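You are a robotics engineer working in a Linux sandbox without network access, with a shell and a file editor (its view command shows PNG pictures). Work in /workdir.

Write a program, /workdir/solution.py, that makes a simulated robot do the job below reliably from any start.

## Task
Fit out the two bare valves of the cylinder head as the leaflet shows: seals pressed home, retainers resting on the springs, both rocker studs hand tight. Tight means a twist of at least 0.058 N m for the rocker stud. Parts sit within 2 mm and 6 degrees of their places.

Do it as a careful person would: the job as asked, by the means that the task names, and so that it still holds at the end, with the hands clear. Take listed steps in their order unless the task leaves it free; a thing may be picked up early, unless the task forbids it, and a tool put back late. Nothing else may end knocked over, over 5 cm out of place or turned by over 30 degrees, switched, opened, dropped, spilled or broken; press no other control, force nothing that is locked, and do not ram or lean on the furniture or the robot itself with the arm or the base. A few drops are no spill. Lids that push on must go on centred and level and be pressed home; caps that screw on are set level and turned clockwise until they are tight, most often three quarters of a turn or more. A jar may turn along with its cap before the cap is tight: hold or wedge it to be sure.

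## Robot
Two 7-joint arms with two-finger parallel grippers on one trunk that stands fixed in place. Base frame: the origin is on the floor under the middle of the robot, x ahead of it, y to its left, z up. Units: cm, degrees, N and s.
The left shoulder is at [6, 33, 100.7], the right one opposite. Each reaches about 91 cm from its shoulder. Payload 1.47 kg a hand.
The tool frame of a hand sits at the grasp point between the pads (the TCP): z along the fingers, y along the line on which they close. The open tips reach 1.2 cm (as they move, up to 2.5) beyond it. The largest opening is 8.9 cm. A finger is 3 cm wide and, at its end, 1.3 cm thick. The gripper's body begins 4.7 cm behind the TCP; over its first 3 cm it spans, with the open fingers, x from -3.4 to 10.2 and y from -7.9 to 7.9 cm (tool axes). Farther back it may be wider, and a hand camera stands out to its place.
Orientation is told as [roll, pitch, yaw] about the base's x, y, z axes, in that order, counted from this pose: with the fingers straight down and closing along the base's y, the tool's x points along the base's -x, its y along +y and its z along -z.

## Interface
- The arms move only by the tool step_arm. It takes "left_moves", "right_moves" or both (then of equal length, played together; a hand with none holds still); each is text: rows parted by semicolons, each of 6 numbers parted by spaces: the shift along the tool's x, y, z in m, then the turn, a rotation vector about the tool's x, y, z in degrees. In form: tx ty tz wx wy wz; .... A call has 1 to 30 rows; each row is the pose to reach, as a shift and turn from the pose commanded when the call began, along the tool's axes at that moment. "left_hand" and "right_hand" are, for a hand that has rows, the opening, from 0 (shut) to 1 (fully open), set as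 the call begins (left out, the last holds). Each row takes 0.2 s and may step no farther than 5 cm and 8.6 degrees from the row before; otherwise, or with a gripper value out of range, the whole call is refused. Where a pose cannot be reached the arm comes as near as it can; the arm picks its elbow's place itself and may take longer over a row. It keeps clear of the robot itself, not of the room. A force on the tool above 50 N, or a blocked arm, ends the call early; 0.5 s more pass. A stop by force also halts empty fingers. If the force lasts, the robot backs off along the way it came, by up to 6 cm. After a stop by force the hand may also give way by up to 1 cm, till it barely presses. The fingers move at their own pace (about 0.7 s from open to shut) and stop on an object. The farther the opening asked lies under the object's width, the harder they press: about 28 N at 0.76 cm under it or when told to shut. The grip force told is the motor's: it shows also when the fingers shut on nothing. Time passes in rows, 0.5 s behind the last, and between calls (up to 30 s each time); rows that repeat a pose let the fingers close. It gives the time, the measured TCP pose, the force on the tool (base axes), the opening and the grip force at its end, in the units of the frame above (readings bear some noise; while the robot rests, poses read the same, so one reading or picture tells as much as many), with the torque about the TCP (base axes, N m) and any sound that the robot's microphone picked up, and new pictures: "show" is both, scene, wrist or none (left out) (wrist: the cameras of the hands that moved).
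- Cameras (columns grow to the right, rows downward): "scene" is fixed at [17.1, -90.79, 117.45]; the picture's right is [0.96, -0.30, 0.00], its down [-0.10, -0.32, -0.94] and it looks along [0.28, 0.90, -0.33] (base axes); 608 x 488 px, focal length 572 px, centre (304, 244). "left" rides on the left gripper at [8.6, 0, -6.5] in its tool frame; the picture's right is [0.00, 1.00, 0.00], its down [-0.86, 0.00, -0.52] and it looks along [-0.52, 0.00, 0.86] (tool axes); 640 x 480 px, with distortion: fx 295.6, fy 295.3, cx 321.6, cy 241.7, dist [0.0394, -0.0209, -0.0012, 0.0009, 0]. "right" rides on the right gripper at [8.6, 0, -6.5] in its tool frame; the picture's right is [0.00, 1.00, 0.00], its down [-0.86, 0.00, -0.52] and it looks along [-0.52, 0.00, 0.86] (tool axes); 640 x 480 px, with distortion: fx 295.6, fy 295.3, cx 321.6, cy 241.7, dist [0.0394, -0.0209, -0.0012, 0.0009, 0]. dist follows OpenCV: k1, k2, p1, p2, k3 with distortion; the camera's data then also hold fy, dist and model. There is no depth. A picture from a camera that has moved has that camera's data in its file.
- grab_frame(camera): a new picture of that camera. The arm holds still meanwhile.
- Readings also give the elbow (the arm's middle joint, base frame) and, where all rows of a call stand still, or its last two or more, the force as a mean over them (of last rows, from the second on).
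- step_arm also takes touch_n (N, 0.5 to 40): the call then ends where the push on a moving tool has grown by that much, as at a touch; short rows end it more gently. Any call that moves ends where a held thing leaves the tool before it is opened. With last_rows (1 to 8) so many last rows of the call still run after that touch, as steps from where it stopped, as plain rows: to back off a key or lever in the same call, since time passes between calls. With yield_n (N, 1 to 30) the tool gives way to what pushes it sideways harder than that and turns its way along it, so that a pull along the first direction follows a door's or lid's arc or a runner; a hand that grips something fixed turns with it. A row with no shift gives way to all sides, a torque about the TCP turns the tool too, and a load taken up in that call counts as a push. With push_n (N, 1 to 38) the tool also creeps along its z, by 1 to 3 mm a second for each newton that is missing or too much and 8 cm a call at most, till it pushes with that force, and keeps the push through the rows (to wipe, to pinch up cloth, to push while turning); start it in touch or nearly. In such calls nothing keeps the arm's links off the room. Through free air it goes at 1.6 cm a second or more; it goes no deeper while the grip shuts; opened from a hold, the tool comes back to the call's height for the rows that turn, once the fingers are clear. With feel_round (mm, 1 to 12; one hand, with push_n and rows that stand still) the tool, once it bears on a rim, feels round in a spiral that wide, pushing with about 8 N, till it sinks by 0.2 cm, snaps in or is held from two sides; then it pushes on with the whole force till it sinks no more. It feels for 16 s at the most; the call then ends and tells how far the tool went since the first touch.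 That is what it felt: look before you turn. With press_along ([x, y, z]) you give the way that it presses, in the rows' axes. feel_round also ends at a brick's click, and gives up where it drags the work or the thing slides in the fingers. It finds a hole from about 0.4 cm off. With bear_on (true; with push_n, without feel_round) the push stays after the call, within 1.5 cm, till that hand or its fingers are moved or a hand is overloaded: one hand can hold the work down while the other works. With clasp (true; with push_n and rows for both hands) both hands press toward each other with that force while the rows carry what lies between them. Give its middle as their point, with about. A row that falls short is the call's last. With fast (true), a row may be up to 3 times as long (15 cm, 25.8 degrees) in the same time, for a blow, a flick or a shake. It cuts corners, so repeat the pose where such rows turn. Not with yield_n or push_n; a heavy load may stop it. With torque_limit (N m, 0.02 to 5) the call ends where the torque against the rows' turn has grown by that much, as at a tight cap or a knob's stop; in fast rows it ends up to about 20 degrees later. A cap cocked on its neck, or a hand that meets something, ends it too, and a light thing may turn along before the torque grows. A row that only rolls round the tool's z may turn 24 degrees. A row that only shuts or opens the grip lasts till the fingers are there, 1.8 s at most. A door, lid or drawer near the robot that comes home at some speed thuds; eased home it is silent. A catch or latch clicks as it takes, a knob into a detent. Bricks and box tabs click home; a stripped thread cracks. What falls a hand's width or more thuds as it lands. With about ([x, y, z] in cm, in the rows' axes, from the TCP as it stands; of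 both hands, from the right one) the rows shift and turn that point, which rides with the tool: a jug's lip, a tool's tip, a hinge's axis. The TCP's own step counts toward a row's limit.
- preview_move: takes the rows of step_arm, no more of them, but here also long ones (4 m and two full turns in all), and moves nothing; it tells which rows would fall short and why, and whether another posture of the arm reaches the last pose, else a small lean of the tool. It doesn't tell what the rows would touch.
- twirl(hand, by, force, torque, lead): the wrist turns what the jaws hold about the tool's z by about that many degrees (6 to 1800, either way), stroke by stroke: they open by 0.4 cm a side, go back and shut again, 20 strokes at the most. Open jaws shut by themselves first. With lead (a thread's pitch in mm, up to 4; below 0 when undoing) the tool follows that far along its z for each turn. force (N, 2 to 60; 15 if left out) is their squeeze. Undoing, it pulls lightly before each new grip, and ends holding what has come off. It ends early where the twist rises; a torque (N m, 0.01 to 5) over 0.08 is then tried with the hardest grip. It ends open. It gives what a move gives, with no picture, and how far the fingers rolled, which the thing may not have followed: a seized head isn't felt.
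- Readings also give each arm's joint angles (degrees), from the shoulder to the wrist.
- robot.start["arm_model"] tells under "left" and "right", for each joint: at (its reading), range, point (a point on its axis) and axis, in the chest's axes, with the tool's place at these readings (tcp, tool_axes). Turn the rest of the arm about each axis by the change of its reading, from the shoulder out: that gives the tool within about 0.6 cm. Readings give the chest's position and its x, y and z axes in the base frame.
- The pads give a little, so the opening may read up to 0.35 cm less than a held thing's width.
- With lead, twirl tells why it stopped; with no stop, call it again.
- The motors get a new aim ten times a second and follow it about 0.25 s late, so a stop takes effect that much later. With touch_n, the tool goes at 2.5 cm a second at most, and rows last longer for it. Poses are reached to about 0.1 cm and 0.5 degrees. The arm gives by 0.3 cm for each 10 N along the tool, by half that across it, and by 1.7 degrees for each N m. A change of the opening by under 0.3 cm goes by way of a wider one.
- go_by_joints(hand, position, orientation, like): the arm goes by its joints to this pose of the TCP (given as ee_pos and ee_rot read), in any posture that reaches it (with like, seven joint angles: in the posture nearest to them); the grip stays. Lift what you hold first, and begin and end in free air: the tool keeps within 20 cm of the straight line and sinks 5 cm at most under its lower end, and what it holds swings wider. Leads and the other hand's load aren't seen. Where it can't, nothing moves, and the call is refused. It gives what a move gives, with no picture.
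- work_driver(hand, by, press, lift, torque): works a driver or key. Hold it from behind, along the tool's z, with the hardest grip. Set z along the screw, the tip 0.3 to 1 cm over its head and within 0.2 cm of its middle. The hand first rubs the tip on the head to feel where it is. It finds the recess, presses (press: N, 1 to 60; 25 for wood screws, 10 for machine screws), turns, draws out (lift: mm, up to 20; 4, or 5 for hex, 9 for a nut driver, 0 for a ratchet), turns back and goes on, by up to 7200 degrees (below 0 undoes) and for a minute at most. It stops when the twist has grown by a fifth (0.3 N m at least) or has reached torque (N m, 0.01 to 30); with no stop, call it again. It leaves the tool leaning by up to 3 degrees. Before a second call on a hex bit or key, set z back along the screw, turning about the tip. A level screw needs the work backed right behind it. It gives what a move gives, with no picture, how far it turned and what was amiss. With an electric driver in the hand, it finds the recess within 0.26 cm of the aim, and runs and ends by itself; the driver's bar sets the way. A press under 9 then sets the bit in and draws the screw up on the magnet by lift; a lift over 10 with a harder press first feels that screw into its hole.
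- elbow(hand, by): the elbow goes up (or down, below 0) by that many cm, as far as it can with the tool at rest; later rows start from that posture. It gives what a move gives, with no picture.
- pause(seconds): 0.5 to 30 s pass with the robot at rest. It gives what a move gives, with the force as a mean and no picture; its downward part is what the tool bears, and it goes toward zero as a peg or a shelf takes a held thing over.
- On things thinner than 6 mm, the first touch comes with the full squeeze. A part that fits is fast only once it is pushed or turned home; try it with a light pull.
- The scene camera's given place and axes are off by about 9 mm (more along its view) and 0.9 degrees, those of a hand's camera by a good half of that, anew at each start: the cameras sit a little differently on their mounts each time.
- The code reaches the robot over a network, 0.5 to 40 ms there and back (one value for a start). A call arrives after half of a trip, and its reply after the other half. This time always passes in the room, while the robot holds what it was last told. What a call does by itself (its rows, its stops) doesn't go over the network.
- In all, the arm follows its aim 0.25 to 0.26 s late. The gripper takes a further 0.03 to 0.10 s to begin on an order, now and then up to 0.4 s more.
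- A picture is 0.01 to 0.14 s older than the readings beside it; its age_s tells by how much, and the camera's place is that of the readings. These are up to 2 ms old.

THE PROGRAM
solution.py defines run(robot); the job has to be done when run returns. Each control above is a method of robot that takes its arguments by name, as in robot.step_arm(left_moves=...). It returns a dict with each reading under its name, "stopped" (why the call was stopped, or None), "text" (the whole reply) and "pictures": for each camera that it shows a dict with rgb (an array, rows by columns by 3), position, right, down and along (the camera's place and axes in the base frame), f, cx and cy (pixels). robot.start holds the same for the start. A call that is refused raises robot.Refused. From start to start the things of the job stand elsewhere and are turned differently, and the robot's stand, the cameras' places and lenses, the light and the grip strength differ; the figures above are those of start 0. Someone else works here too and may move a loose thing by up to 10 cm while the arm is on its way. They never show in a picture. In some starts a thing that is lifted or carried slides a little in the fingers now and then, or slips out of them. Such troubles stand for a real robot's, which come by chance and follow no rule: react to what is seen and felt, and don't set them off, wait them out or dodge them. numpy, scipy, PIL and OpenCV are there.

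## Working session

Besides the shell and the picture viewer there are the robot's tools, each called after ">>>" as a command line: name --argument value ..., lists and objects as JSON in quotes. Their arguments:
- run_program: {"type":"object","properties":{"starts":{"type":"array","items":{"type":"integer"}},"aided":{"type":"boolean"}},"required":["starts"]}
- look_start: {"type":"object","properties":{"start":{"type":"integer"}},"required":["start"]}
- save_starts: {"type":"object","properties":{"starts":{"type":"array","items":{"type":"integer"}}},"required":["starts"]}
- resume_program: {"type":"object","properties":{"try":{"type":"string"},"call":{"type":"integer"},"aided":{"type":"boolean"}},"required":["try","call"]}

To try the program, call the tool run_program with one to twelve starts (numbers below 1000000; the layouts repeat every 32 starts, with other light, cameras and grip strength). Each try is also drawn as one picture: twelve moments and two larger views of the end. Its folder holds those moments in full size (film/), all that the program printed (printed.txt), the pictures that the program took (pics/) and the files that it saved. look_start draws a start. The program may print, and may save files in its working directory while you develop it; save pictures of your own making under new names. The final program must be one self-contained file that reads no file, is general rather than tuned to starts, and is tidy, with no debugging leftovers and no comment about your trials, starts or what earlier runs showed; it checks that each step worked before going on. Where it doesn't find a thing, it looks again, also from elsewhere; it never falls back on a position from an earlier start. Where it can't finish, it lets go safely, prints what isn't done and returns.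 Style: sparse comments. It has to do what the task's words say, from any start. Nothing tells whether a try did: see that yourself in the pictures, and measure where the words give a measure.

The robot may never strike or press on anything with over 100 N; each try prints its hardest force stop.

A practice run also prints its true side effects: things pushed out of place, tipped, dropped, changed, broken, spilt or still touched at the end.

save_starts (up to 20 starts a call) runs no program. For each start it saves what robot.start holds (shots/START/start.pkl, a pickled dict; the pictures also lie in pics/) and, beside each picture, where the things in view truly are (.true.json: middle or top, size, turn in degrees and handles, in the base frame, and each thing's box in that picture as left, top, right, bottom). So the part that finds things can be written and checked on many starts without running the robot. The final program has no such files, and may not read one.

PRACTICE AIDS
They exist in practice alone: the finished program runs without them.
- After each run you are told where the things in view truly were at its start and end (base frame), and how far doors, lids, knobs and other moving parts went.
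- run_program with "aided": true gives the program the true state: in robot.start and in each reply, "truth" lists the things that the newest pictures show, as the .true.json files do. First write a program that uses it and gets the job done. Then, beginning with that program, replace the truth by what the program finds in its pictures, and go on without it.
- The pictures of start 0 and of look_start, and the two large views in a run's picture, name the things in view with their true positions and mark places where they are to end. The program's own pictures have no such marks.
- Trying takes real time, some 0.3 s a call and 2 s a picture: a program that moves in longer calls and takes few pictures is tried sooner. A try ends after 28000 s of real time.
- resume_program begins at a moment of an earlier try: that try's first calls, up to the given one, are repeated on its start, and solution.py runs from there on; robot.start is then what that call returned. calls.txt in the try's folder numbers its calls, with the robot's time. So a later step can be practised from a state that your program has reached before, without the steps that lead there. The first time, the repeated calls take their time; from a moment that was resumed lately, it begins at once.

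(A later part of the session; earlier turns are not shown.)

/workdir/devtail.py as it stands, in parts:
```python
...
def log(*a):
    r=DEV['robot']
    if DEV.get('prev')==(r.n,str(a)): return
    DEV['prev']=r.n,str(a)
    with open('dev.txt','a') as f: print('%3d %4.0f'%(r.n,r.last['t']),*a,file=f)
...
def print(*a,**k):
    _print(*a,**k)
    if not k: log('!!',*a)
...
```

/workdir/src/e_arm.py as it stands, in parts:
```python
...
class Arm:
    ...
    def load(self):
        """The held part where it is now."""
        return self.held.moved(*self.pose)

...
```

```bash
cd /workdir; cat src/c_shape.py src/f_plan.py
```

```text
# ---------------------------------------------------------------- shapes

def outside(*excess):
    """Signed distance to a solid, from how far a point exceeds it along each of its axes."""
    worst = excess[0]
    for other in excess[1:]:
        worst = np.maximum(worst, other)
    return np.sqrt(sum(np.maximum(e, 0) ** 2 for e in excess)) + np.minimum(worst, 0)


def beyond(value, low, high):
    return np.maximum(low - value, value - high)


def nearest(values, choices):
    """For each value, the index of the nearest of the rising choices."""
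    choices = np.asarray(choices)
    return np.searchsorted((choices[1:] + choices[:-1]) / 2, values)


PEGS = [-9.5, -4.9, -0.15, 4.7, 9.2, 12.6, 16.6, 21.2, 26.0]
# Rows of upright cylinders: x, their y, radius, top.
POSTS = [(RACK_X, PEGS, [0.85, 0.85, 1, 1, 0.6, 0.6, 1.05, 1.05, 1.05], [-8.9] * 4 + [-9.2] * 2 + [-8.6] * 3),
         (RACK_X, PEGS[:2] + PEGS[6:], [0.45] * 2 + [0.6] * 3, [-8.4] * 2 + [-8.15] * 3),
         (0, FITTED, 1.6, 4.85), (STUD_X, FITTED, 0.5, 6.9),
         (0, sorted([*FITTED, *VALVES.values()]), 0.435, STEM_TOP), (0, sorted(VALVES.values()), 0.675, GUIDE_TOP)]


def room_distance(points):
    """Distance to the table, the rack, the head and what stands round them."""
    x, y, z = np.moveaxis(points.astype(np.float32), -1, 0)
    ends = np.abs(y) - 25
    down, out = 0.4 * (x + 9.4) - 0.916 * (z + 4.2), -0.916 * (x + 9.4) - 0.4 * (z + 4.2)
    basin = outside(beyond(x, -4.6, 8.4), ends + 1, -z)
    solids = [
        z - TABLE, 0.9 * (19.5 + 0.4 * np.maximum(z, 0) - x), outside(y + 44, z - 6), outside(47 - y, z + 8),
        outside(np.abs(x - RACK_X) - 2.8, beyond(y, -27.6, 29), z - RACK_TOP),
        outside(np.abs(x - RACK_X) - 1.3, np.abs(y + 23.2) - 2, z + 8.4),
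        np.maximum(outside(beyond(x, -5.7, 9.4), ends, z - 1.06), -basin),
        outside(np.maximum(out, 0.868 * (z + 4.2) - 0.496 * (x + 9.4)), x + 5, ends),
        outside(np.hypot(down - 2.5, np.abs(np.abs(y) - 11.2) - 9) - 2.2, beyond(out, -1, 0.7)),
        outside(beyond(x, -8.8, 0), np.abs(np.abs(y) - 18) - 2, z + 10.2),
        outside(beyond(x, 3.4, 5.8), np.abs(y - 5.585) - 3.7, z - BOSS_TOP),
        outside(beyond(x, 3.4, 7.9), np.abs(y - FITTED[nearest(y, FITTED)]) - 1.35, z - 3.45)]
    for row_x, row_y, radius, top in POSTS:
        k = nearest(y, row_y)
        row_y, radius, top = (np.broadcast_to(np.float32(v), len(row_y))[k] for v in (row_y, radius, top))
        solids.append(outside(np.hypot(x - row_x, y - row_y) - radius, z - top))
    return np.min(solids, 0)


def ring(radius, height, count):
    """Points round the z axis, and the steps between them."""
    a = (np.arange(count) + 0.5) * 2 * np.pi / count
    return (np.c_[radius * np.cos(a), radius * np.sin(a), np.full(count, height)],
            np.c_[-np.sin(a), np.cos(a), np.zeros(count)] * 2 * np.pi * radius / count)


def line(start, end, spacing=0.3):
    start, end = np.array(start, float), np.array(end, float)
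    count = int(np.ceil(norm(end - start) / spacing))
    step = (end - start) / count
    return start + (np.arange(count) + 0.5)[:, None] * step, np.tile(step, (count, 1))


def joined(pieces):
    return [np.concatenate(column) for column in zip(*pieces)]


class Round:
    """A part made of tubes (bore radius, outer radius, bottom, top) that stand on its origin."""

    round, anchor = True, 0 * Z

    def __init__(self, name, colour, sure, tubes, holds, drop=0.0, plain=0.0):
        self.name, self.colour, self.sure, self.tubes, self.drop = name, colour, sure, tubes, drop
        self.holds = [(height, 2 * outer, low, high) for height in holds for _, outer, low, high in tubes if low < height < high]
        self.radius, self.height = max(tube[1] for tube in tubes), tubes[-1][3]
        self.middle = Z * self.height / 2
        rims = [(tubes[0][0], 0), (tubes[-1][0], self.height)] + [(tube[1], z) for tube in tubes for z in tube[2:]]
        self.rims = joined(ring(r, z, int(12 + 16 * r)) for r, z in rims if r)
        faces, around = [], []
        for inner, outer, low, high in tubes:
            for z in line([low], [high], 0.5)[0][:, 0]:
                faces += [ring(outer, z, 14)[0]] * (high - low > 0.3)
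                around.append(ring(outer + 0.3, z, 28)[0])
            faces += [ring((inner + outer) / 2, z, 14)[0] for z in (low, high)]
            around += [ring(outer - 0.2, z, 10)[0] for z in (low - 0.35, high + 0.35)]
        self.faces, self.around = np.concatenate(faces), np.concatenate(around)
        self.plain = self.faces[:, 2] < plain

    def distance(self, points, solid=False):
        r, z = np.hypot(points[..., 0], points[..., 1]), points[..., 2]
        return np.min([outside(beyond(r, -9 if solid or not inner else inner, outer), beyond(z, low, high))
                       for inner, outer, low, high in self.tubes], 0)

    def edges(self, eye):
        pieces = [self.rims]
        for _, outer, low, high in self.tubes:
            if high - low > 0.3 and norm(eye[:2]) > 1.2 * outer:
                for side in (-1, 1):
                    a = np.arctan2(eye[1], eye[0]) + side * np.arccos(outer / norm(eye[:2]))
                    pieces.append(line(*[(outer * np.cos(a), outer * np.sin(a), z) for z in (low, high)], 0.2))
        return joined(pieces)


class Plate:
    """The guide plate; its origin lies under the middle of its two holes, its prongs point along x.

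    It is held by the ends of its riser, so that the fingertips stay off what it is set on.
    """

    name, colour, round, sure = "guide plate", "black", False, 0.6
    height, radius, holds, drop = 1.2, 3.7, [(1.05, 6.52, 0.6, 1.2)], 0.0
    middle, anchor = np.array([0.4, 0, 0.3]), np.array([1.5, 0, 0])
    PRONGS = (-3.04, -1.7, 1.7, 3.04)

    def __init__(self):
        pieces = [line((-1.1, -2.9, 0.3), (-1.1, 2.9, 0.3)), line((1.1, -3.26, 1.19), (1.1, 3.26, 1.19))]
        hole, corners = ring(0.61, 0.3, 20), ring(0.57, 0.3, 12)
        for side in (-1, 1):
            corner = (corners[0][:, 0] < 0) & (corners[0][:, 1] * side > 0)
            pieces += [(hole[0] + Y * 2.37 * side, hole[1]), line((-0.5, 3.46 * side, 0.3), (0.5, 3.46 * side, 0.3), 0.15),
                       (corners[0][corner] + [-0.53, 2.89 * side, 0], corners[1][corner])]
        for y, z in product(self.PRONGS, (0.96, 1.19)):
            pieces += [line((1.45, y + side, z), (3.28, y + side, z)) for side in (-0.22, 0.22)]
            pieces.append(line((3.28, y - 0.22, z), (3.28, y + 0.22, z), 0.15))
        pieces += [line((1.33, a + 0.22, 1.19), (1.33, b - 0.22, 1.19)) for a, b in zip(self.PRONGS, self.PRONGS[1:])]
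        self.rims = joined(pieces)
        self.faces = np.concatenate([line((x, -1.5, 0.3), (x, 1.5, 0.3), 0.5)[0] for x in (-0.8, 0, 0.8)]
                                    + [line((-0.85, y, 0.3), (1, y, 0.3), 0.5)[0] for y in (-3.2, 3.2)]
                                    + [line((1.5, y, 1.19), (3.2, y, 1.19), 0.4)[0] for y in self.PRONGS])
        self.around = np.concatenate([line((-1.5, -3, 0.3), (-1.5, 3, 0.3), 0.5)[0]]
                                     + [line((-1, y, 0.3), (1, y, 0.3), 0.5)[0] for y in (-3.9, 3.9)]
                                     + [line((2, y, 1.2), (3, y, 1.2), 0.5)[0] for y in (-2.37, -0.8, 0, 0.8, 2.37)])
        self.plain = np.zeros(len(self.faces), bool)

    def distance(self, points, solid=False):
        x, y, z = np.moveaxis(points, -1, 0)
        base = outside(outside(np.abs(x) - 0.53, np.abs(y) - 2.89) - 0.57, beyond(z, 0, 0.3))
        prongs = outside(beyond(x, 1.33, 3.28), np.abs(np.abs(np.abs(y) - 2.37) - 0.67) - 0.22, beyond(z, 0.96, 1.19))
        riser = outside(beyond(x, 1.1, 1.33), np.abs(y) - 3.26, beyond(z, 0, 1.19))
        return np.min([base if solid else np.maximum(base, 0.61 - np.hypot(x, np.abs(y) - 2.37)), prongs, riser], 0)

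    def edges(self, eye):
        return self.rims


# sure: the score at which a part counts as seen; holds: the heights at which it may be gripped, the best
# first; drop: how far above its place it may be let go; plain: the height below which it lacks its colour.
SHIM = Round("shim", "red", 0.95, [(0.72, 1.63, 0, 0.13)], [0.07], drop=0.8)
SEAT = Round("seat", "brass", 0.75, [(0.71, 1.64, 0, 0.14), (0.71, 1.01, 0.14, 0.78)], [0.6], drop=0.2)
SEAL = Round("seal", "blue", 0.45, [(0.68, 0.87, 0, 1.1), (0.43, 0.65, 1.1, 1.48)], [0.65], plain=0.3)
SPRING = Round("spring", "black", 0.5, [(1.13, 1.55, 0, 5.08)], [4.3, 3.2])
RETAINER = Round("retainer", "pale", 0.33, [(0.58, 0.92, 0, 0.47), (0.69, 1.51, 0.47, 0.95)], [0.7], drop=0.3)
STUD = Round("stud", "steel", 0.5, [(0, 0.43, 0, 1.5), (0, 0.92, 1.5, 2.28), (0, 0.43, 2.28, 5.85)], [5.0, 4.0, 2.0])
PLATE = Plate()


class Part:
    def __init__(self, shape, position, axes=np.eye(3)):
        self.shape, self.position, self.axes = shape, np.array(position, float), axes
        self.score = self.edge_score = 0.0

    @classmethod
    def around(cls, shape, middle, axes=np.eye(3)):
        return cls(shape, middle - axes @ shape.middle, axes)

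    @property
    def middle(self):
        return self.place(self.shape.middle)

    @property
    def lean(self):
        return angle(self.axes[:, 2], Z)

    def place(self, points):
        return points @ self.axes.T + self.position

    def local(self, points):
        return (points - self.position) @ self.axes

    def moved(self, position, axes):
        """Takes it from the frame of this pose into the head's."""
        return Part(self.shape, position + axes @ self.position, axes @ self.axes)

    def within(self, position, axes):
        """Takes it from the head's frame into that of this pose."""
        return Part(self.shape, (self.position - position) @ axes, axes.T @ self.axes)

    def distance(self, points):
        return self.shape.distance(self.local(points), solid=True)

    def sunk(self, others=()):
        """How deep it reaches into the room or the other parts."""
        return -clearance(self.place(self.shape.faces), others).min()


def clearance(points, parts=()):
    distance = room_distance(points)
    for part in parts:
        near = norm(points - part.middle) < 6
        distance[near] = np.minimum(distance[near], part.distance(points[near]))
    return distance


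# ---------------------------------------------------------------- planning

def box(*spans):
    """Points on the edges and the near face of a box on the hand; the last span counts back from the TCP."""
    grid = np.stack(np.meshgrid(*[np.linspace(a, b, 2 + int((b - a) / 1.6)) for a, b in spans]), -1).reshape(-1, 3)
    ends = (grid == grid.min(0)) | (grid == grid.max(0))
    return grid[(ends.sum(1) > 1) | (grid[:, 2] == spans[2][0])] * [1, 1, -1]


# The gripper's body, its knuckles, its plug, the camera with its stalk, and the wrist.
BODY = np.concatenate([box((-2.6, 3), (-5.2, 5.2), (4.7, 15)), box((-0.8, 0.8), (-8.7, 8.7), (4.3, 9)),
                       box((-5.5, -3.4), (-1.7, 1.7), (8, 12)), box((8.4, 10.2), (-1.3, 1.3), (6.1, 9.8)),
                       box((3, 11.1), (-1.3, 1.3), (7.7, 10)), ring(4.5, -16, 12)[0], ring(6, -22, 12)[0]])
SPINS = np.array([about(Z, yaw) for yaw in range(0, 360, 10)])
TILTS = (0, 6, 12, 18, 25, 32, 38, 45, 52, 58, 75, 90, 105, 114, 122, 135, 148)
RISE = 6.0


def hand_room(position, axes, gap, parts, whole=True):
    """How much room each point of the hand, or of its fingertips, has beyond what it needs. Poses may be stacked."""
    points = finger_points(gap, np.linspace(-1.5, 1.5, 7))
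    needs = 0.03 + 0.05 * (tip_reach(gap) - points[:, 2])
    if whole:
        points, needs = np.r_[points, BODY], np.r_[needs, np.full(len(BODY), 0.45)]
    else:
        points, needs = points[needs < 0.09], needs[needs < 0.09]
    return clearance(position[..., None, :] + points @ np.swapaxes(axes, -1, -2), parts) - needs


def tightness(room):
    return np.inf if room.min() < 0 else 0.7 * np.exp(-room.min() / 0.35) + 0.02 * np.exp(-room / 0.5).sum() ** 0.7


def along(way):
    """Offsets along a way, and on upward from its end."""
    legs = [np.linspace(a, b, 1 + int(norm(b - a) / 1.1), endpoint=False) for a, b in zip(way, way[1:])]
    return np.concatenate(legs + [way[-1] + np.outer([0, 2, 4.5, 8, 12], Z)])


class Grip:
    """How a part sits in the hand: the tilt between their axes, and where on the pads its hold lies."""

    def __init__(self, shape, hold, tilt, depth, shift, yaw=0):
        height, self.width, low, high = hold
        self.tilt, self.axes = tilt, hand_axes(yaw, tilt)
        tip = shape.anchor + Z * height + self.axes @ [shift, 0, depth]
        self.position = tip - self.axes[:, 2] * tip_reach(self.width)
        self.cost = np.inf
        fingers = self.position + finger_points(self.width + 0.25, np.linspace(-1.5, 1.5, 13)) @ self.axes.T
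        for aside in (0, -0.3, 0.3) if shape.distance(fingers).min() > 0.1 else ():
            band = (shape.anchor + Z * np.linspace(low, high, 40)[:, None] + aside * X - tip) @ self.axes
            depths = -band[(np.abs(band[:, 0]) < 1.4) & (band[:, 2] < 0), 2]
            share = min(len(depths) / 40 * (high - low) / min(high - low, 1.4), 1)
            if share > 0.25:
                self.cost = min(self.cost, 4 * (1 - share) + 3 * (1 - min(depths.max() / 0.5, 1)) + 10 * abs(aside)
                                + 0.4 * abs(shift) + 0.3 * shape.holds.index(hold) + min(abs(tilt), 45) / 60)

    @staticmethod
    @cache
    def all(shape):
        tilts = [tilt for tilt in sorted({*TILTS, *np.negative(TILTS)}) if abs(tilt) < 60 or shape.height > 1.3]
        depths = (-0.3, -0.13, 0.03, 0.16, 0.3, 0.5) if shape.height < 2 else (0.03, 0.3, 0.55, 0.9)
        shifts = (0, -0.5, 0.5, -1, 1) + (-1.4, 1.4) * (shape is SEAL)
        grips = [Grip(shape, *way) for way in product(shape.holds, tilts, depths, shifts, (0,) if shape.round else (0, 180))]
        return sorted((grip for grip in grips if grip.cost < np.inf), key=lambda grip: grip.cost)

    def pose(self, part, spin):
        axes = part.axes @ spin
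        return part.position + axes @ self.position, axes @ self.axes


# A way is a list of offsets from the hand's pose at the part: one for the open hand, one for it with the part.
Access = namedtuple("Access", "cost spin gap empty laden")
Target = namedtuple("Target", "part drop cost final")
Carry = namedtuple("Carry", "cost arm part grip pick target place")


class Planner:
    """Finds the grip and the arm with which a part can be taken and put somewhere else."""

    def __init__(self, arms, others, active):
        self.arms, self.others, self.active, self.known = arms, others, active, {}

    def access(self, part, grip, arm, drop=None):
        """The best way for the arm to pick the part up or, given the drop that is allowed, to put it down."""
        key = part, grip, drop
            spins = SPINS if part.shape.round else SPINS[:1]
            positions, axes = grip.pose(part, spins)
            positions = positions + Z * (drop or 0)
            costs = (angle(axes[..., 2], -Z) / 45) ** 2
            costs[costs > 2.1] = np.inf
            for gap, whole in ((grip.width, False), (grip.width + 0.7, False), (grip.width + 0.7, True)):
                if (free := costs < np.inf).any():
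                    room = hand_room(positions[free], axes[free], gap, self.others, whole)
                    costs[free] += np.where(room.min(1) < 0, np.inf, 0)
            self.known[key] = spins, positions, axes, costs, {}
        spins, positions, axes, costs, ways = self.known[key]
        costs = costs + arm.effort(positions, axes)
        best = None
        for k in np.argsort(costs):
            if costs[k] >= (best.cost - 0.3 if best else np.inf):
                break
            if k not in ways:
                ways[k] = self.ways(part, grip, positions[k], axes[k], drop is None)
            if ways[k]:
                cost, gap, empty, laden = ways[k]
                cost += costs[k] + arm.effort(positions[k] + [empty[-1], laden[-1]] + 0.5 * Z, axes[k]).max()
                if cost < (best.cost if best else np.inf):
                    best = Access(cost, spins[k], gap, empty, laden)
        return best

    def ways(self, part, grip, position, axes, picking):
        """The opening and the ways in and out that leave the hand and the part room, with their cost."""
        ways = [np.array([0 * Z, RISE * Z])]
        back = -axes[:, 2]
        if picking and back[2] < 0.97:
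            for side, lift, slant in product((0, -5, 5), (0.3, 2.2), (back, unit(back - 0.6 * Z))):
                ways.append(np.cumsum([0 * Z, 0.2 * Z, side * Y, (lift - 0.2) * Z, (RISE - lift) * slant], 0))
        best = (np.inf,)
        for (k, way), spare in product(enumerate(ways[:5]), (1.3, 0.7)):
            cost = 0.3 * (k > 0) + (spare < 1) * (0.6 if picking else 0.2)
            if cost < best[0] - 0.3:
                cost += tightness(hand_room(position + along(way), axes, grip.width + spare, self.others))
                best = min(best, (cost, grip.width + spare, way), key=lambda option: option[0])
        body = part.place(part.shape.faces)
        for way in [best[2]] + ways if best[0] < np.inf else ():
            room = clearance(body + along(way)[:, None], self.others).min(1)
            if not picking or (room.min() > min(room[0], 0.2) - 0.05 and room[-6:].min() > min(room[0] + 0.1, 0.2) - 0.05
                               and hand_room(position + along(way), axes, grip.width, self.others).min() > 0):
                return *best, way
        return None

    def carry(self, part, targets):
        """The best carry to any of the targets; a weak grip counts for more on the way to a final place."""
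        best, bound = None, np.inf
        for grip in Grip.all(part.shape):
            if grip.cost > bound:
                break
            for arm in self.arms:
                pick = self.access(part, grip, arm)
                for target in targets if pick else ():
                    if place := self.access(target.part, grip, arm, target.drop):
                        cost = (grip.cost + 2 * target.final * max(grip.cost - 2.5, 0) + pick.cost + place.cost
                                + target.cost + 0.3 * (arm is not self.active))
                        if cost < (best.cost if best else np.inf):
                            best = Carry(cost, arm, part, grip, pick, target, place)
                            bound = min(bound, cost - 1.2, grip.cost + 1.5 + target.cost)
        return best

    def rests(self, shape):
        """Places on the open table where a part may be put down for a new grip."""
        spots = np.array([(-24, y, TABLE + 1) for y in range(-24, 25, 2)], float)
        room = np.min([norm(spots - part.middle) for part in self.others] + [np.full(len(spots), 9)], 0)
        room -= np.abs(spots[:, 1] - 5) / 30
        standing, lying = [], []
        for _ in range(2):
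            x, y, _ = spots[room.argmax()]
            room[np.abs(spots[:, 1] - y) < 10] = 0
            standing += [Target(resting(shape, x, y, 0, heading), 0.1, 0, False) for heading in ([0] if shape.round else [0, 90, 270])]
            lying += [Target(resting(shape, x, y, 90, heading), 0.7, 1, False) for heading in range(0, 360, 45) if shape.height > 1.3]
        return standing + lying

    def route(self, part, targets):
        """The first carry on the way to one of the targets: straight there, or by way of the table."""
        def cheapest(carries):
            return min(filter(None, carries), key=lambda carry: carry.cost, default=None)

        starts = [part]
        if part.shape in (SHIM, SPRING):
            starts = [p for p in (part, Part.around(part.shape, part.middle, part.axes @ about(X, 180))) if p.lean < 125]
        best = cheapest(self.carry(start, targets) for start in starts)
        if best and best.cost < 8:
            return best
        # A small part that lies awkwardly can also be taken askew.
        askew = [Part.around(part.shape, part.middle, about(Z, yaw) @ part.axes)
                 for yaw in (-28, -14, 14, 28) if part.shape is SEAL and 45 < part.lean < 135]
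        rests, found = self.rests(part.shape), []
        for group in (starts, askew):
            for rest in rests:
                first = cheapest(self.carry(start, [rest]) for start in group)
                if first and (second := self.carry(rest.part, targets) if targets else first):
                    found.append(first._replace(cost=first.cost + second.cost))
                    if rest.cost == 0 or len(found) > 3:
                        break
            if found or best:
                break
        return cheapest(found + [best])
```

```bash
cd /workdir; ./dv.sh '018_*' 'zzzz' | cut -c1-260; grep -n -i "force" runs/018_start1/calls.txt | head; cat dv.sh; sed -n 1,30p runs/018_start1/calls.txt | cut -c1-250
```

```text
#### /workdir/runs/018_start1
 14 35 survey [4, 3, 15, 15, 3, 1, 1, 2, 12, 16, 2, 3] [50.51 6.07 84.22] shim1.38 seal1.08 seal1.03 seat1.24 seat1.05 late0.94 ring0.96 ring0.89 stud0.82 stud0.75 iner0.
 16 65 felt True 84.23 84.22
 17 66 plan == guide plate [-16.9 -23.2 -8.2] left b6 e0.6/1.6 c0.6(.1,.4,.2) t6 gap1.3 way2 
 19 70 pick guide plate h3 s0.71 d [-.05 -.01 .01] at [-17.32 -23.19 -8.5] l0.3 ERR [-.02 .01 -.09] l0
 21 74 pick off [-.04 -.11 .05] False
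 22 75 grip 6.62/6.52 27.4 [.5, .7, -.7]
 25 81 held guide plate h3 s0.52 d [.04 .01 -.04] at [4.65 5.57 3.31] l0.3 ERR [-.05 -.03 -.1] l0
 26 82 low [.06 -.1 .82] [.1, 1.2, -.2] T [.1 .01 .9] l0
 27 83 low [.14 .12 -.14] T [1.5, -.3, .2] T [.1 .11 -.] l0
 28 84 low [-.04 .04 .17] [.4, .3, -.8] T [-.1 .01 .3] l0
 29 85 low [. .02 -.1] T [-.2, -.7, .3] T [. .01 -.] l1
 31 87 placed guide plate h6 s0.59 d [-.01 .07 -.] at [4.59 5.65 2.2] l0.1 ERR [-.01 .06 -.] l0
 31 87 plan == stud [-13.1 11.7 -8.3] left b0 e4.5/.0 c0.4(.0,.4,.0) t0 gap1.3 way2 
 33 92 pick stud h4 s0.72 d [-.03 . .] at [-13.13 11.63 -11.2] l0.4 ERR [-.04 .05 .03] l0
 35 96 pick off [.01 .08 .04] False
 36 97 grip .98/.86 28.3 [-.1, .0, -.7]
 39 102 held stud h3 s0.76 d [.02 -.04 -.01] at [4.79 7.96 3.79] l0.6 ERR [.02 -.03 .01] l1
 40 103 low [.01 .02 .83] [-.3, -.4, -.7] T [.01 .04 .93] l0
 41 104 low [-. -.04 .02] T [-.4, -.5, 1.1] T [.01 .04 .03] l0
 42 108 low [.05 -.03 .02] SANK [-.6, -.3, -.2] T [.04 .03 .03] l0
 44 110 placed stud h3 s0.43 d [.01 .01 -.] at [4.61 7.92 2.15] l0.9 ERR [.01 -.04 -.03] l0
 44 110 stroke [('left', 0, 240, 165)]
116 252 placed stud h4 s0.49 d [. -.02 .03] at [4.64 7.94 1.08] l0.8 ERR [. -.07 .01] l0
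116 252 screwed T [.04 .05 .03] l0
116 252 !! Traceback (most recent call last):
 File "solution.py", line 1625, in run
 try: (DEV.get('main') or _run)(r)
 ~~~~~~~~~~~~~~~~~~~~~~~~~^^^
 File "solution.py", line 1549, in run
 job.work()
 ~~~~~~~~^^
 File "solution.py", line 1532, in work
 if actions[step[0]](step[1]):
 ~~~~~~~~~~~~~~~~^^^^^^^^^
 File "solution.py", line 1502, in tighten
 grips = [Grip(STUD, (1.72 + tilt / 43, 1.85, 1.5, 2.3), tilt, 0, -1.15) for tilt in range(0, 22, 3)]
 ~~~~^^^^^^^^^^^^^^^^^^^^^^^^^^^^^^^^^^^^^^^^^^^^^^^^^^^^^^^^^^
 File "solution.py", line 949, in __init__
 + .4 * abs(shift) + .3 * shape.holds.index(hold) + min(abs(tilt), 45) / 60)
 ~~~~~~~~~~~~~~~~~^^^^^^
ValueError: (1.72, 1.85, 1.5, 2.3) is not in list

116 252 end real 434 cpu 37
#### /workdir/runs/018_start14
 14 38 survey [5, 4, 16, 15, 4, 3, 3, 2, 17, 13, 3, 1] [70.42 -8.99 84.17] shim1.42 seal1.05 seal1.05 seat1.21 seat1.07 late0.97 ring0.88 ring0.66 stud0.79 stud0.77 iner0
 16 65 felt True 84.28 84.17
 17 66 plan == guide plate [-16.9 -23.2 -8.2] right b25 e1.0/2.6 c2.0(.8,.3,.6) t25 gap1.3 way2 
 20 76 pick guide plate h3 s0.88 d [-.01 -. -.] at [-17.28 -23.21 -8.5] l0.5 ERR [.01 -.01 -.09] l0
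 22 80 pick off [.06 .06 -.07] False
 23 82 grip 6.63/6.52 25.4 [.8, .0, -.7]
 26 88 held guide plate h3 s0.78 d [.11 -.01 -.01] at [4.76 5.51 3.38] l0.9 ERR [.05 .01 .] l4
 26 88 SLID .90 [.13 -.02 -.08] 4
 27 90 held guide plate h2 s0.79 d [.09 -.01 -.01] at [4.55 5.61 3.76] l3.3 ERR [-.01 .01 -.01] l1
 27 90 SLID .93 [.13 -.03 -.09] 0
 28 91 low [-.01 .02 .82] [.6, .5, -1.1] T [-. -.08 .8] l1
 29 92 low [-.05 -.1 -.05] T [.4, -.1, 1.0] T [-.1 .02 .] l1
 30 93 low [-.08 .01 .23] [.6, -.2, .1] T [-.1 .02 .3] l1
 31 94 low [-.05 -.02 -.04] T [-.6, .0, -.3] T [-.1 .02 .] l1
 33 97 placed guide plate h7 s0.69 d [-.15 . -.] at [4.46 5.59 2.2] l0.2 ERR [-.05 -.02 .] l0
 33 97 plan == stud [-23.1 -28.9 -8.3] right b25 e4.5/-.2 c1.0(.4,.3,.3) t24 gap1.3 way2 
 35 108 pick stud h2 s0.93 d [-.05 -.08 -.] at [-23.14 -28.97 -11.2] l0.6 ERR [-.03 -.04 .02] l0
 39 113 pick off [-. -.03 -.] False
 40 114 grip .96/.86 26.2 [.0, -.2, .4]
 43 121 held stud h5 s0.85 d [.12 .03 .03] at [4.73 8.1 3.53] l0.7 ERR [.04 .03 -.05] l1
 45 123 low [-.12 .13 .82] [.9, -.3, -.7] T [-.2 .05 .83] l1
 46 125 low [.08 .04 .08] T [1.3, -.4, .0] T [. .06 .03] l0
 47 130 low [.06 -.01 .04] SANK [.1, -.7, -.1] T [. .06 .03] l0
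 49 132 placed stud h3 s0.37 d [.04 -.01 .] at [4.7 7.9 2.15] l1.5 ERR [.04 -.05 -.02] l0
 49 132 stroke [('right', 32, 265, 120)]
146 303 placed stud h7 s0.48 d [-.01 . .04] at [4.59 7.99 1.09] l0.6 ERR [-.01 -.04 .01] l0
146 303 screwed T [. .08 .03] l0
146 303 !! Traceback (most recent call last):
 File "solution.py", line 1625, in run
 try: (DEV.get('main') or _run)(r)
 ~~~~~~~~~~~~~~~~~~~~~~~~~^^^
 File "solution.py", line 1549, in run
 job.work()
 ~~~~~~~~^^
 File "solution.py", line 1532, in work
 if actions[step[0]](step[1]):
 ~~~~~~~~~~~~~~~~^^^^^^^^^
 File "solution.py", line 1502, in tighten
 grips = [Grip(STUD, (1.72 + tilt / 43, 1.85, 1.5, 2.3), tilt, 0, -1.15) for tilt in range(0, 22, 3)]
 ~~~~^^^^^^^^^^^^^^^^^^^^^^^^^^^^^^^^^^^^^^^^^^^^^^^^^^^^^^^^^^
 File "solution.py", line 949, in __init__
 + .4 * abs(shift) + .3 * shape.holds.index(hold) + min(abs(tilt), 45) / 60)
 ~~~~~~~~~~~~~~~~~^^^^^^
ValueError: (1.72, 1.85, 1.5, 2.3) is not in list

146 303 end real 533 cpu 41
#### /workdir/runs/018_start7
 14 36 survey [5, 4, 16, 15, 4, 4, 2, 3, 13, 17, 2, 5] [55.41 5.97 84.23] shim1.44 seal1.04 seal1.03 seat1.25 seat1.19 late0.96 ring1.00 ring0.94 stud0.88 stud0.87 iner0.
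 16 66 felt True 84.23 84.23
 17 67 plan == guide plate [-16.9 -23.2 -8.1] left b6 e0.6/1.6 c0.7(.1,.4,.2) t5 gap1.3 way2 
 19 71 pick guide plate h4 s0.76 d [-.04 .03 .02] at [-17.32 -23.18 -8.43] l0.4 ERR [-.02 .02 -.03] l0
 22 76 pick off [. .07 -.08] False
 23 77 grip 6.62/6.52 28.1 [1.2, -.8, .9]
 26 83 held guide plate h4 s0.56 d [-.05 .01 -.05] at [4.48 5.68 3.72] l0.4 ERR [-.02 -.01 -.08] l0
 27 84 low [-.09 .06 .8] [.0, .2, -.3] T [-. .02 .9] l0
 28 85 low [.03 .01 -.07] T [.3, -.6, .7] T [.1 .12 .] l0
 30 88 placed guide plate h8 s0.62 d [.12 .05 -.] at [4.72 5.64 2.2] l0.1 ERR [.02 .04 -.] l0
 30 88 plan == stud [-20.1 -31.6 -8.3] left b0 e4.5/.0 c0.0(.0,.0,.0) t0 gap1.3 way2 
 32 95 pick stud h0 s0.79 d [-.05 -.05 -.] at [-20.15 -31.65 -11.19] l0.3 ERR [-.04 -.04 .04] l0
 34 99 pick off [.1 -.06 -.09] False
 35 100 grip .98/.86 27.6 [-.3, .5, -.5]
 38 106 held stud h4 s0.71 d [-.02 .01 .] at [4.7 8.02 3.65] l0.4 ERR [.01 -.06 -.02] l1
 41 109 low [-.02 -.07 .85] [.4, .4, -1.1] T [-.01 -.08 .83] l1
 42 110 low [-.01 -.06 .02] T [-.5, .2, .5] T [-.01 .03 .03] l0
 43 114 low [.04 .01 .] SANK [-.1, -.1, -.5] T [.02 .02 .03] l0
 45 117 placed stud h4 s0.37 d [.02 .01 -.03] at [4.65 7.94 2.13] l0.8 ERR [.02 -.03 -.05] l0
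 45 117 stroke [('left', 0, 245, 165)]
117 260 placed stud h3 s0.51 d [.02 -.04 .02] at [4.59 7.96 1.07] l1.0 ERR [.02 -.09 -.01] l0
117 260 screwed T [-.03 .09 .03] l0
117 260 !! Traceback (most recent call last):
 File "solution.py", line 1625, in run
 try: (DEV.get('main') or _run)(r)
 ~~~~~~~~~~~~~~~~~~~~~~~~~^^^
 File "solution.py", line 1549, in run
 job.work()
 ~~~~~~~~^^
 File "solution.py", line 1532, in work
 if actions[step[0]](step[1]):
 ~~~~~~~~~~~~~~~~^^^^^^^^^
 File "solution.py", line 1502, in tighten
 grips = [Grip(STUD, (1.72 + tilt / 43, 1.85, 1.5, 2.3), tilt, 0, -1.15) for tilt in range(0, 22, 3)]
 ~~~~^^^^^^^^^^^^^^^^^^^^^^^^^^^^^^^^^^^^^^^^^^^^^^^^^^^^^^^^^^
 File "solution.py", line 949, in __init__
 + .4 * abs(shift) + .3 * shape.holds.index(hold) + min(abs(tilt), 45) / 60)
 ~~~~~~~~~~~~~~~~~^^^^^^
ValueError: (1.72, 1.85, 1.5, 2.3) is not in list

117 260 end real 441 cpu 37
#!/bin/bash
# dv.sh run [grep -v pattern]
for d in /workdir/runs/$1; do echo "#### $d"; sed -e 's/as was asked; the commanded pose now lies on/T/; s/ank and bears again, or is held from two side/SANK/; s/\[ */[/g; s/  */ /g; s/ \]/]/g; s/\b0\././g' $d/dev.txt | grep -v -E "${2:-ZZZZ}" | cut -c1-170; done
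1 3.1 s step_arm
2 6.2 s step_arm
3 8.0 s step_arm
4 10.0 s step_arm
5 13.8 s step_arm
6 15.9 s step_arm
7 17.8 s step_arm
8 20.4 s step_arm
9 22.9 s step_arm
10 24.7 s step_arm
11 27.1 s step_arm
12 30.9 s step_arm
13 33.2 s step_arm
14 35.0 s step_arm
15 61.7 s step_arm
16 65.3 s step_arm
17 66.2 s step_arm
18 67.9 s preview_move
19 70.2 s step_arm
20 73.0 s step_arm
21 73.9 s step_arm
22 75.3 s step_arm
23 76.4 s step_arm
24 79.7 s step_arm
25 80.6 s step_arm
26 81.6 s step_arm
27 82.9 s step_arm
28 83.6 s step_arm
29 84.6 s step_arm
30 85.5 s step_arm
```

```bash
cd /workdir; cat lg.py; cat devtail.py; python3 - <<'E'
import pickle
for r in ('018_start1','018_start14','018_start7'):
    L=pickle.load(open(f'runs/{r}/log.pkl','rb'))
    print(type(L), len(L))
    for i,c in enumerate(L):
        pass
    print(type(L[0]), L[0].keys() if isinstance(L[0],dict) else [type(x) for x in L[0]])
E
```

```text
import pickle,glob
def stream(path):
    with open(path,'rb') as f:
        while True:
            try: yield pickle.load(f)
            except EOFError: return
def calls(run): return list(stream(glob.glob(f'/workdir/runs/{run}')[0]+'/log.pkl'))
def fits(run):
    for d in sorted(glob.glob(f'/workdir/runs/{run}/fits.pkl')):
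        for r in stream(d): yield (d.split('/')[-2],)+r

import pickle,time,traceback
cv2.setNumThreads(1)
class Logged:
    def __init__(s,robot):
        s._r=robot;s.start=robot.start;s.Refused=robot.Refused;s.n=0;s.last=robot.start;s.f=open('log.pkl','wb');s.truth={}
    def __getattr__(s,name):
        f=getattr(s._r,name)
        def call(**kw):
            s.n+=1
            o=f(**kw)
            if 't' in o: s.last=o
            pickle.dump((s.n,name,kw,{k:v for k,v in o.items() if k!='pictures'}),s.f);s.f.flush()
            return o
        return call
DEV={}
def log(*a):
    r=DEV['robot']
    if DEV.get('prev')==(r.n,str(a)): return
    DEV['prev']=r.n,str(a)
    with open('dev.txt','a') as f: print('%3d %4.0f'%(r.n,r.last['t']),*a,file=f)
_print=print
def print(*a,**k):
    _print(*a,**k)
    if not k: log('!!',*a)
def flat(p): return p.shape.name,p.position,p.axes
def truth_near(p,goal=None):
    T=DEV['robot'].last.get('truth') or [];cal=DEV['job'].calibration
    c=p.middle if p.shape.round else p.place(np.array([1.1,0,.6]))
    T=[t for t in T if t['name'].endswith(p.shape.name)]
    if not T: return None
    t=min(T,key=lambda t:norm(cal.to_head(np.array(t['centre']))[0]-c))
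    o=DEV.get('origin',cal.state[:3])
    if goal: return 'T %s l%d'%(np.round(np.array(t['centre'])-o-(c-p.position)-goal.position,2),t['tilt'])
    return np.array(t['centre'])-o,t['tilt'],t['yaw'],c
def record(tag,view,prior,others,seen):
    t=truth_near(seen)
    log(tag,seen.shape.name,'h%d s%.2f'%(view.holes,seen.score),'d',np.round(seen.middle-prior.middle,2),'at',np.round(seen.position,2),'l%.1f'%seen.lean,*(['ERR',np.round(t[3]-t[0],2),'l%d'%t[1]] if t else []))
    with open('fits.pkl','ab') as f: pickle.dump((DEV['robot'].n,tag,view.__dict__,flat(prior),[flat(o) for o in others],flat(seen),t),f)
def describe(c):
    g=c.grip;tip=g.position+g.axes[:,2]*tip_reach(g.width)
    a=g.pose(c.part,c.pick.spin);b=g.pose(c.target.part,c.place.spin)
    return '== %s %s %s b%d e%.1f/%.1f c%.1f(%.1f,%.1f,%.1f) t%d gap%.1f way%d %s'%(c.part.shape.name,np.round(c.part.middle,1),c.arm.side,g.tilt,tip[2],tip[0],c.cost,g.cost,c.pick.cost,c.place.cost,angle(a[1][:,2],-Z),c.pick.gap-g.width,len(c.pick.empty),'' if c.target.final else 'REST %s'%np.round(c.target.part.middle))
def record_survey(views,job):
    with open('surveys.pkl','ab') as f: pickle.dump((DEV['robot'].n,[v.__dict__ for v in views],[flat(p) for p in job.loose],[flat(p) for p in job.fitted.values()],job.calibration.__dict__),f)
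def checkpoint(job):
    with open('states.pkl','ab') as f: pickle.dump((DEV['robot'].n,job.calibration.__dict__,[flat(p) for p in job.loose],{GOALS.index(g):flat(p) for g,p in job.fitted.items()},[STEPS.index(s) for s in job.done],job.active and job.active.side,job.surveys,DEV['robot'].start['arm_model'],DEV.get('origin')),f)
def restore(robot,run,n):
    import glob
    S={s.name:s for s in(SHIM,PLATE,SEAT,STUD,SEAL,SPRING,RETAINER)}
    with open(glob.glob('/workdir/runs/'+run+'/states.pkl')[0],'rb') as f:
        while (st:=pickle.load(f))[0]!=n: pass
    robot.start['arm_model']=st[7];job=Job(robot);job.calibration.__dict__.update(st[1])
    if st[8] is not None: DEV['origin']=st[8]
    job.loose=[Part(S[a],b,c) for a,b,c in st[2]];job.fitted={GOALS[k]:Part(S[a],b,c) for k,(a,b,c) in st[3].items()};job.done={STEPS[k] for k in st[4]};job.surveys=st[6]
    for a in job.arms:
        a.note(a.reply)
        if a.side==st[5]: job.active=a
    return job
_run=run;_init=Job.__init__
def init(self,robot): _init(self,robot);DEV['job']=self
Job.__init__=init
def run(robot):
    DEV['robot']=r=Logged(robot);t0=time.time()
    for t in robot.start.get('truth') or []:
        if 'shim' in t['name'] and robot.start['t']==0: DEV['origin']=np.array([t['centre'][0]+17,t['centre'][1]-26,84.2])
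    try: (DEV.get('main') or _run)(r)
    except Exception: print(traceback.format_exc())
    log('end real %.0f cpu %.0f'%(time.time()-t0,time.process_time()))
<class 'tuple'> 4Traceback (most recent call last):
  File "<stdin>", line 7, in <module>
TypeError: 'int' object is not iterable
```

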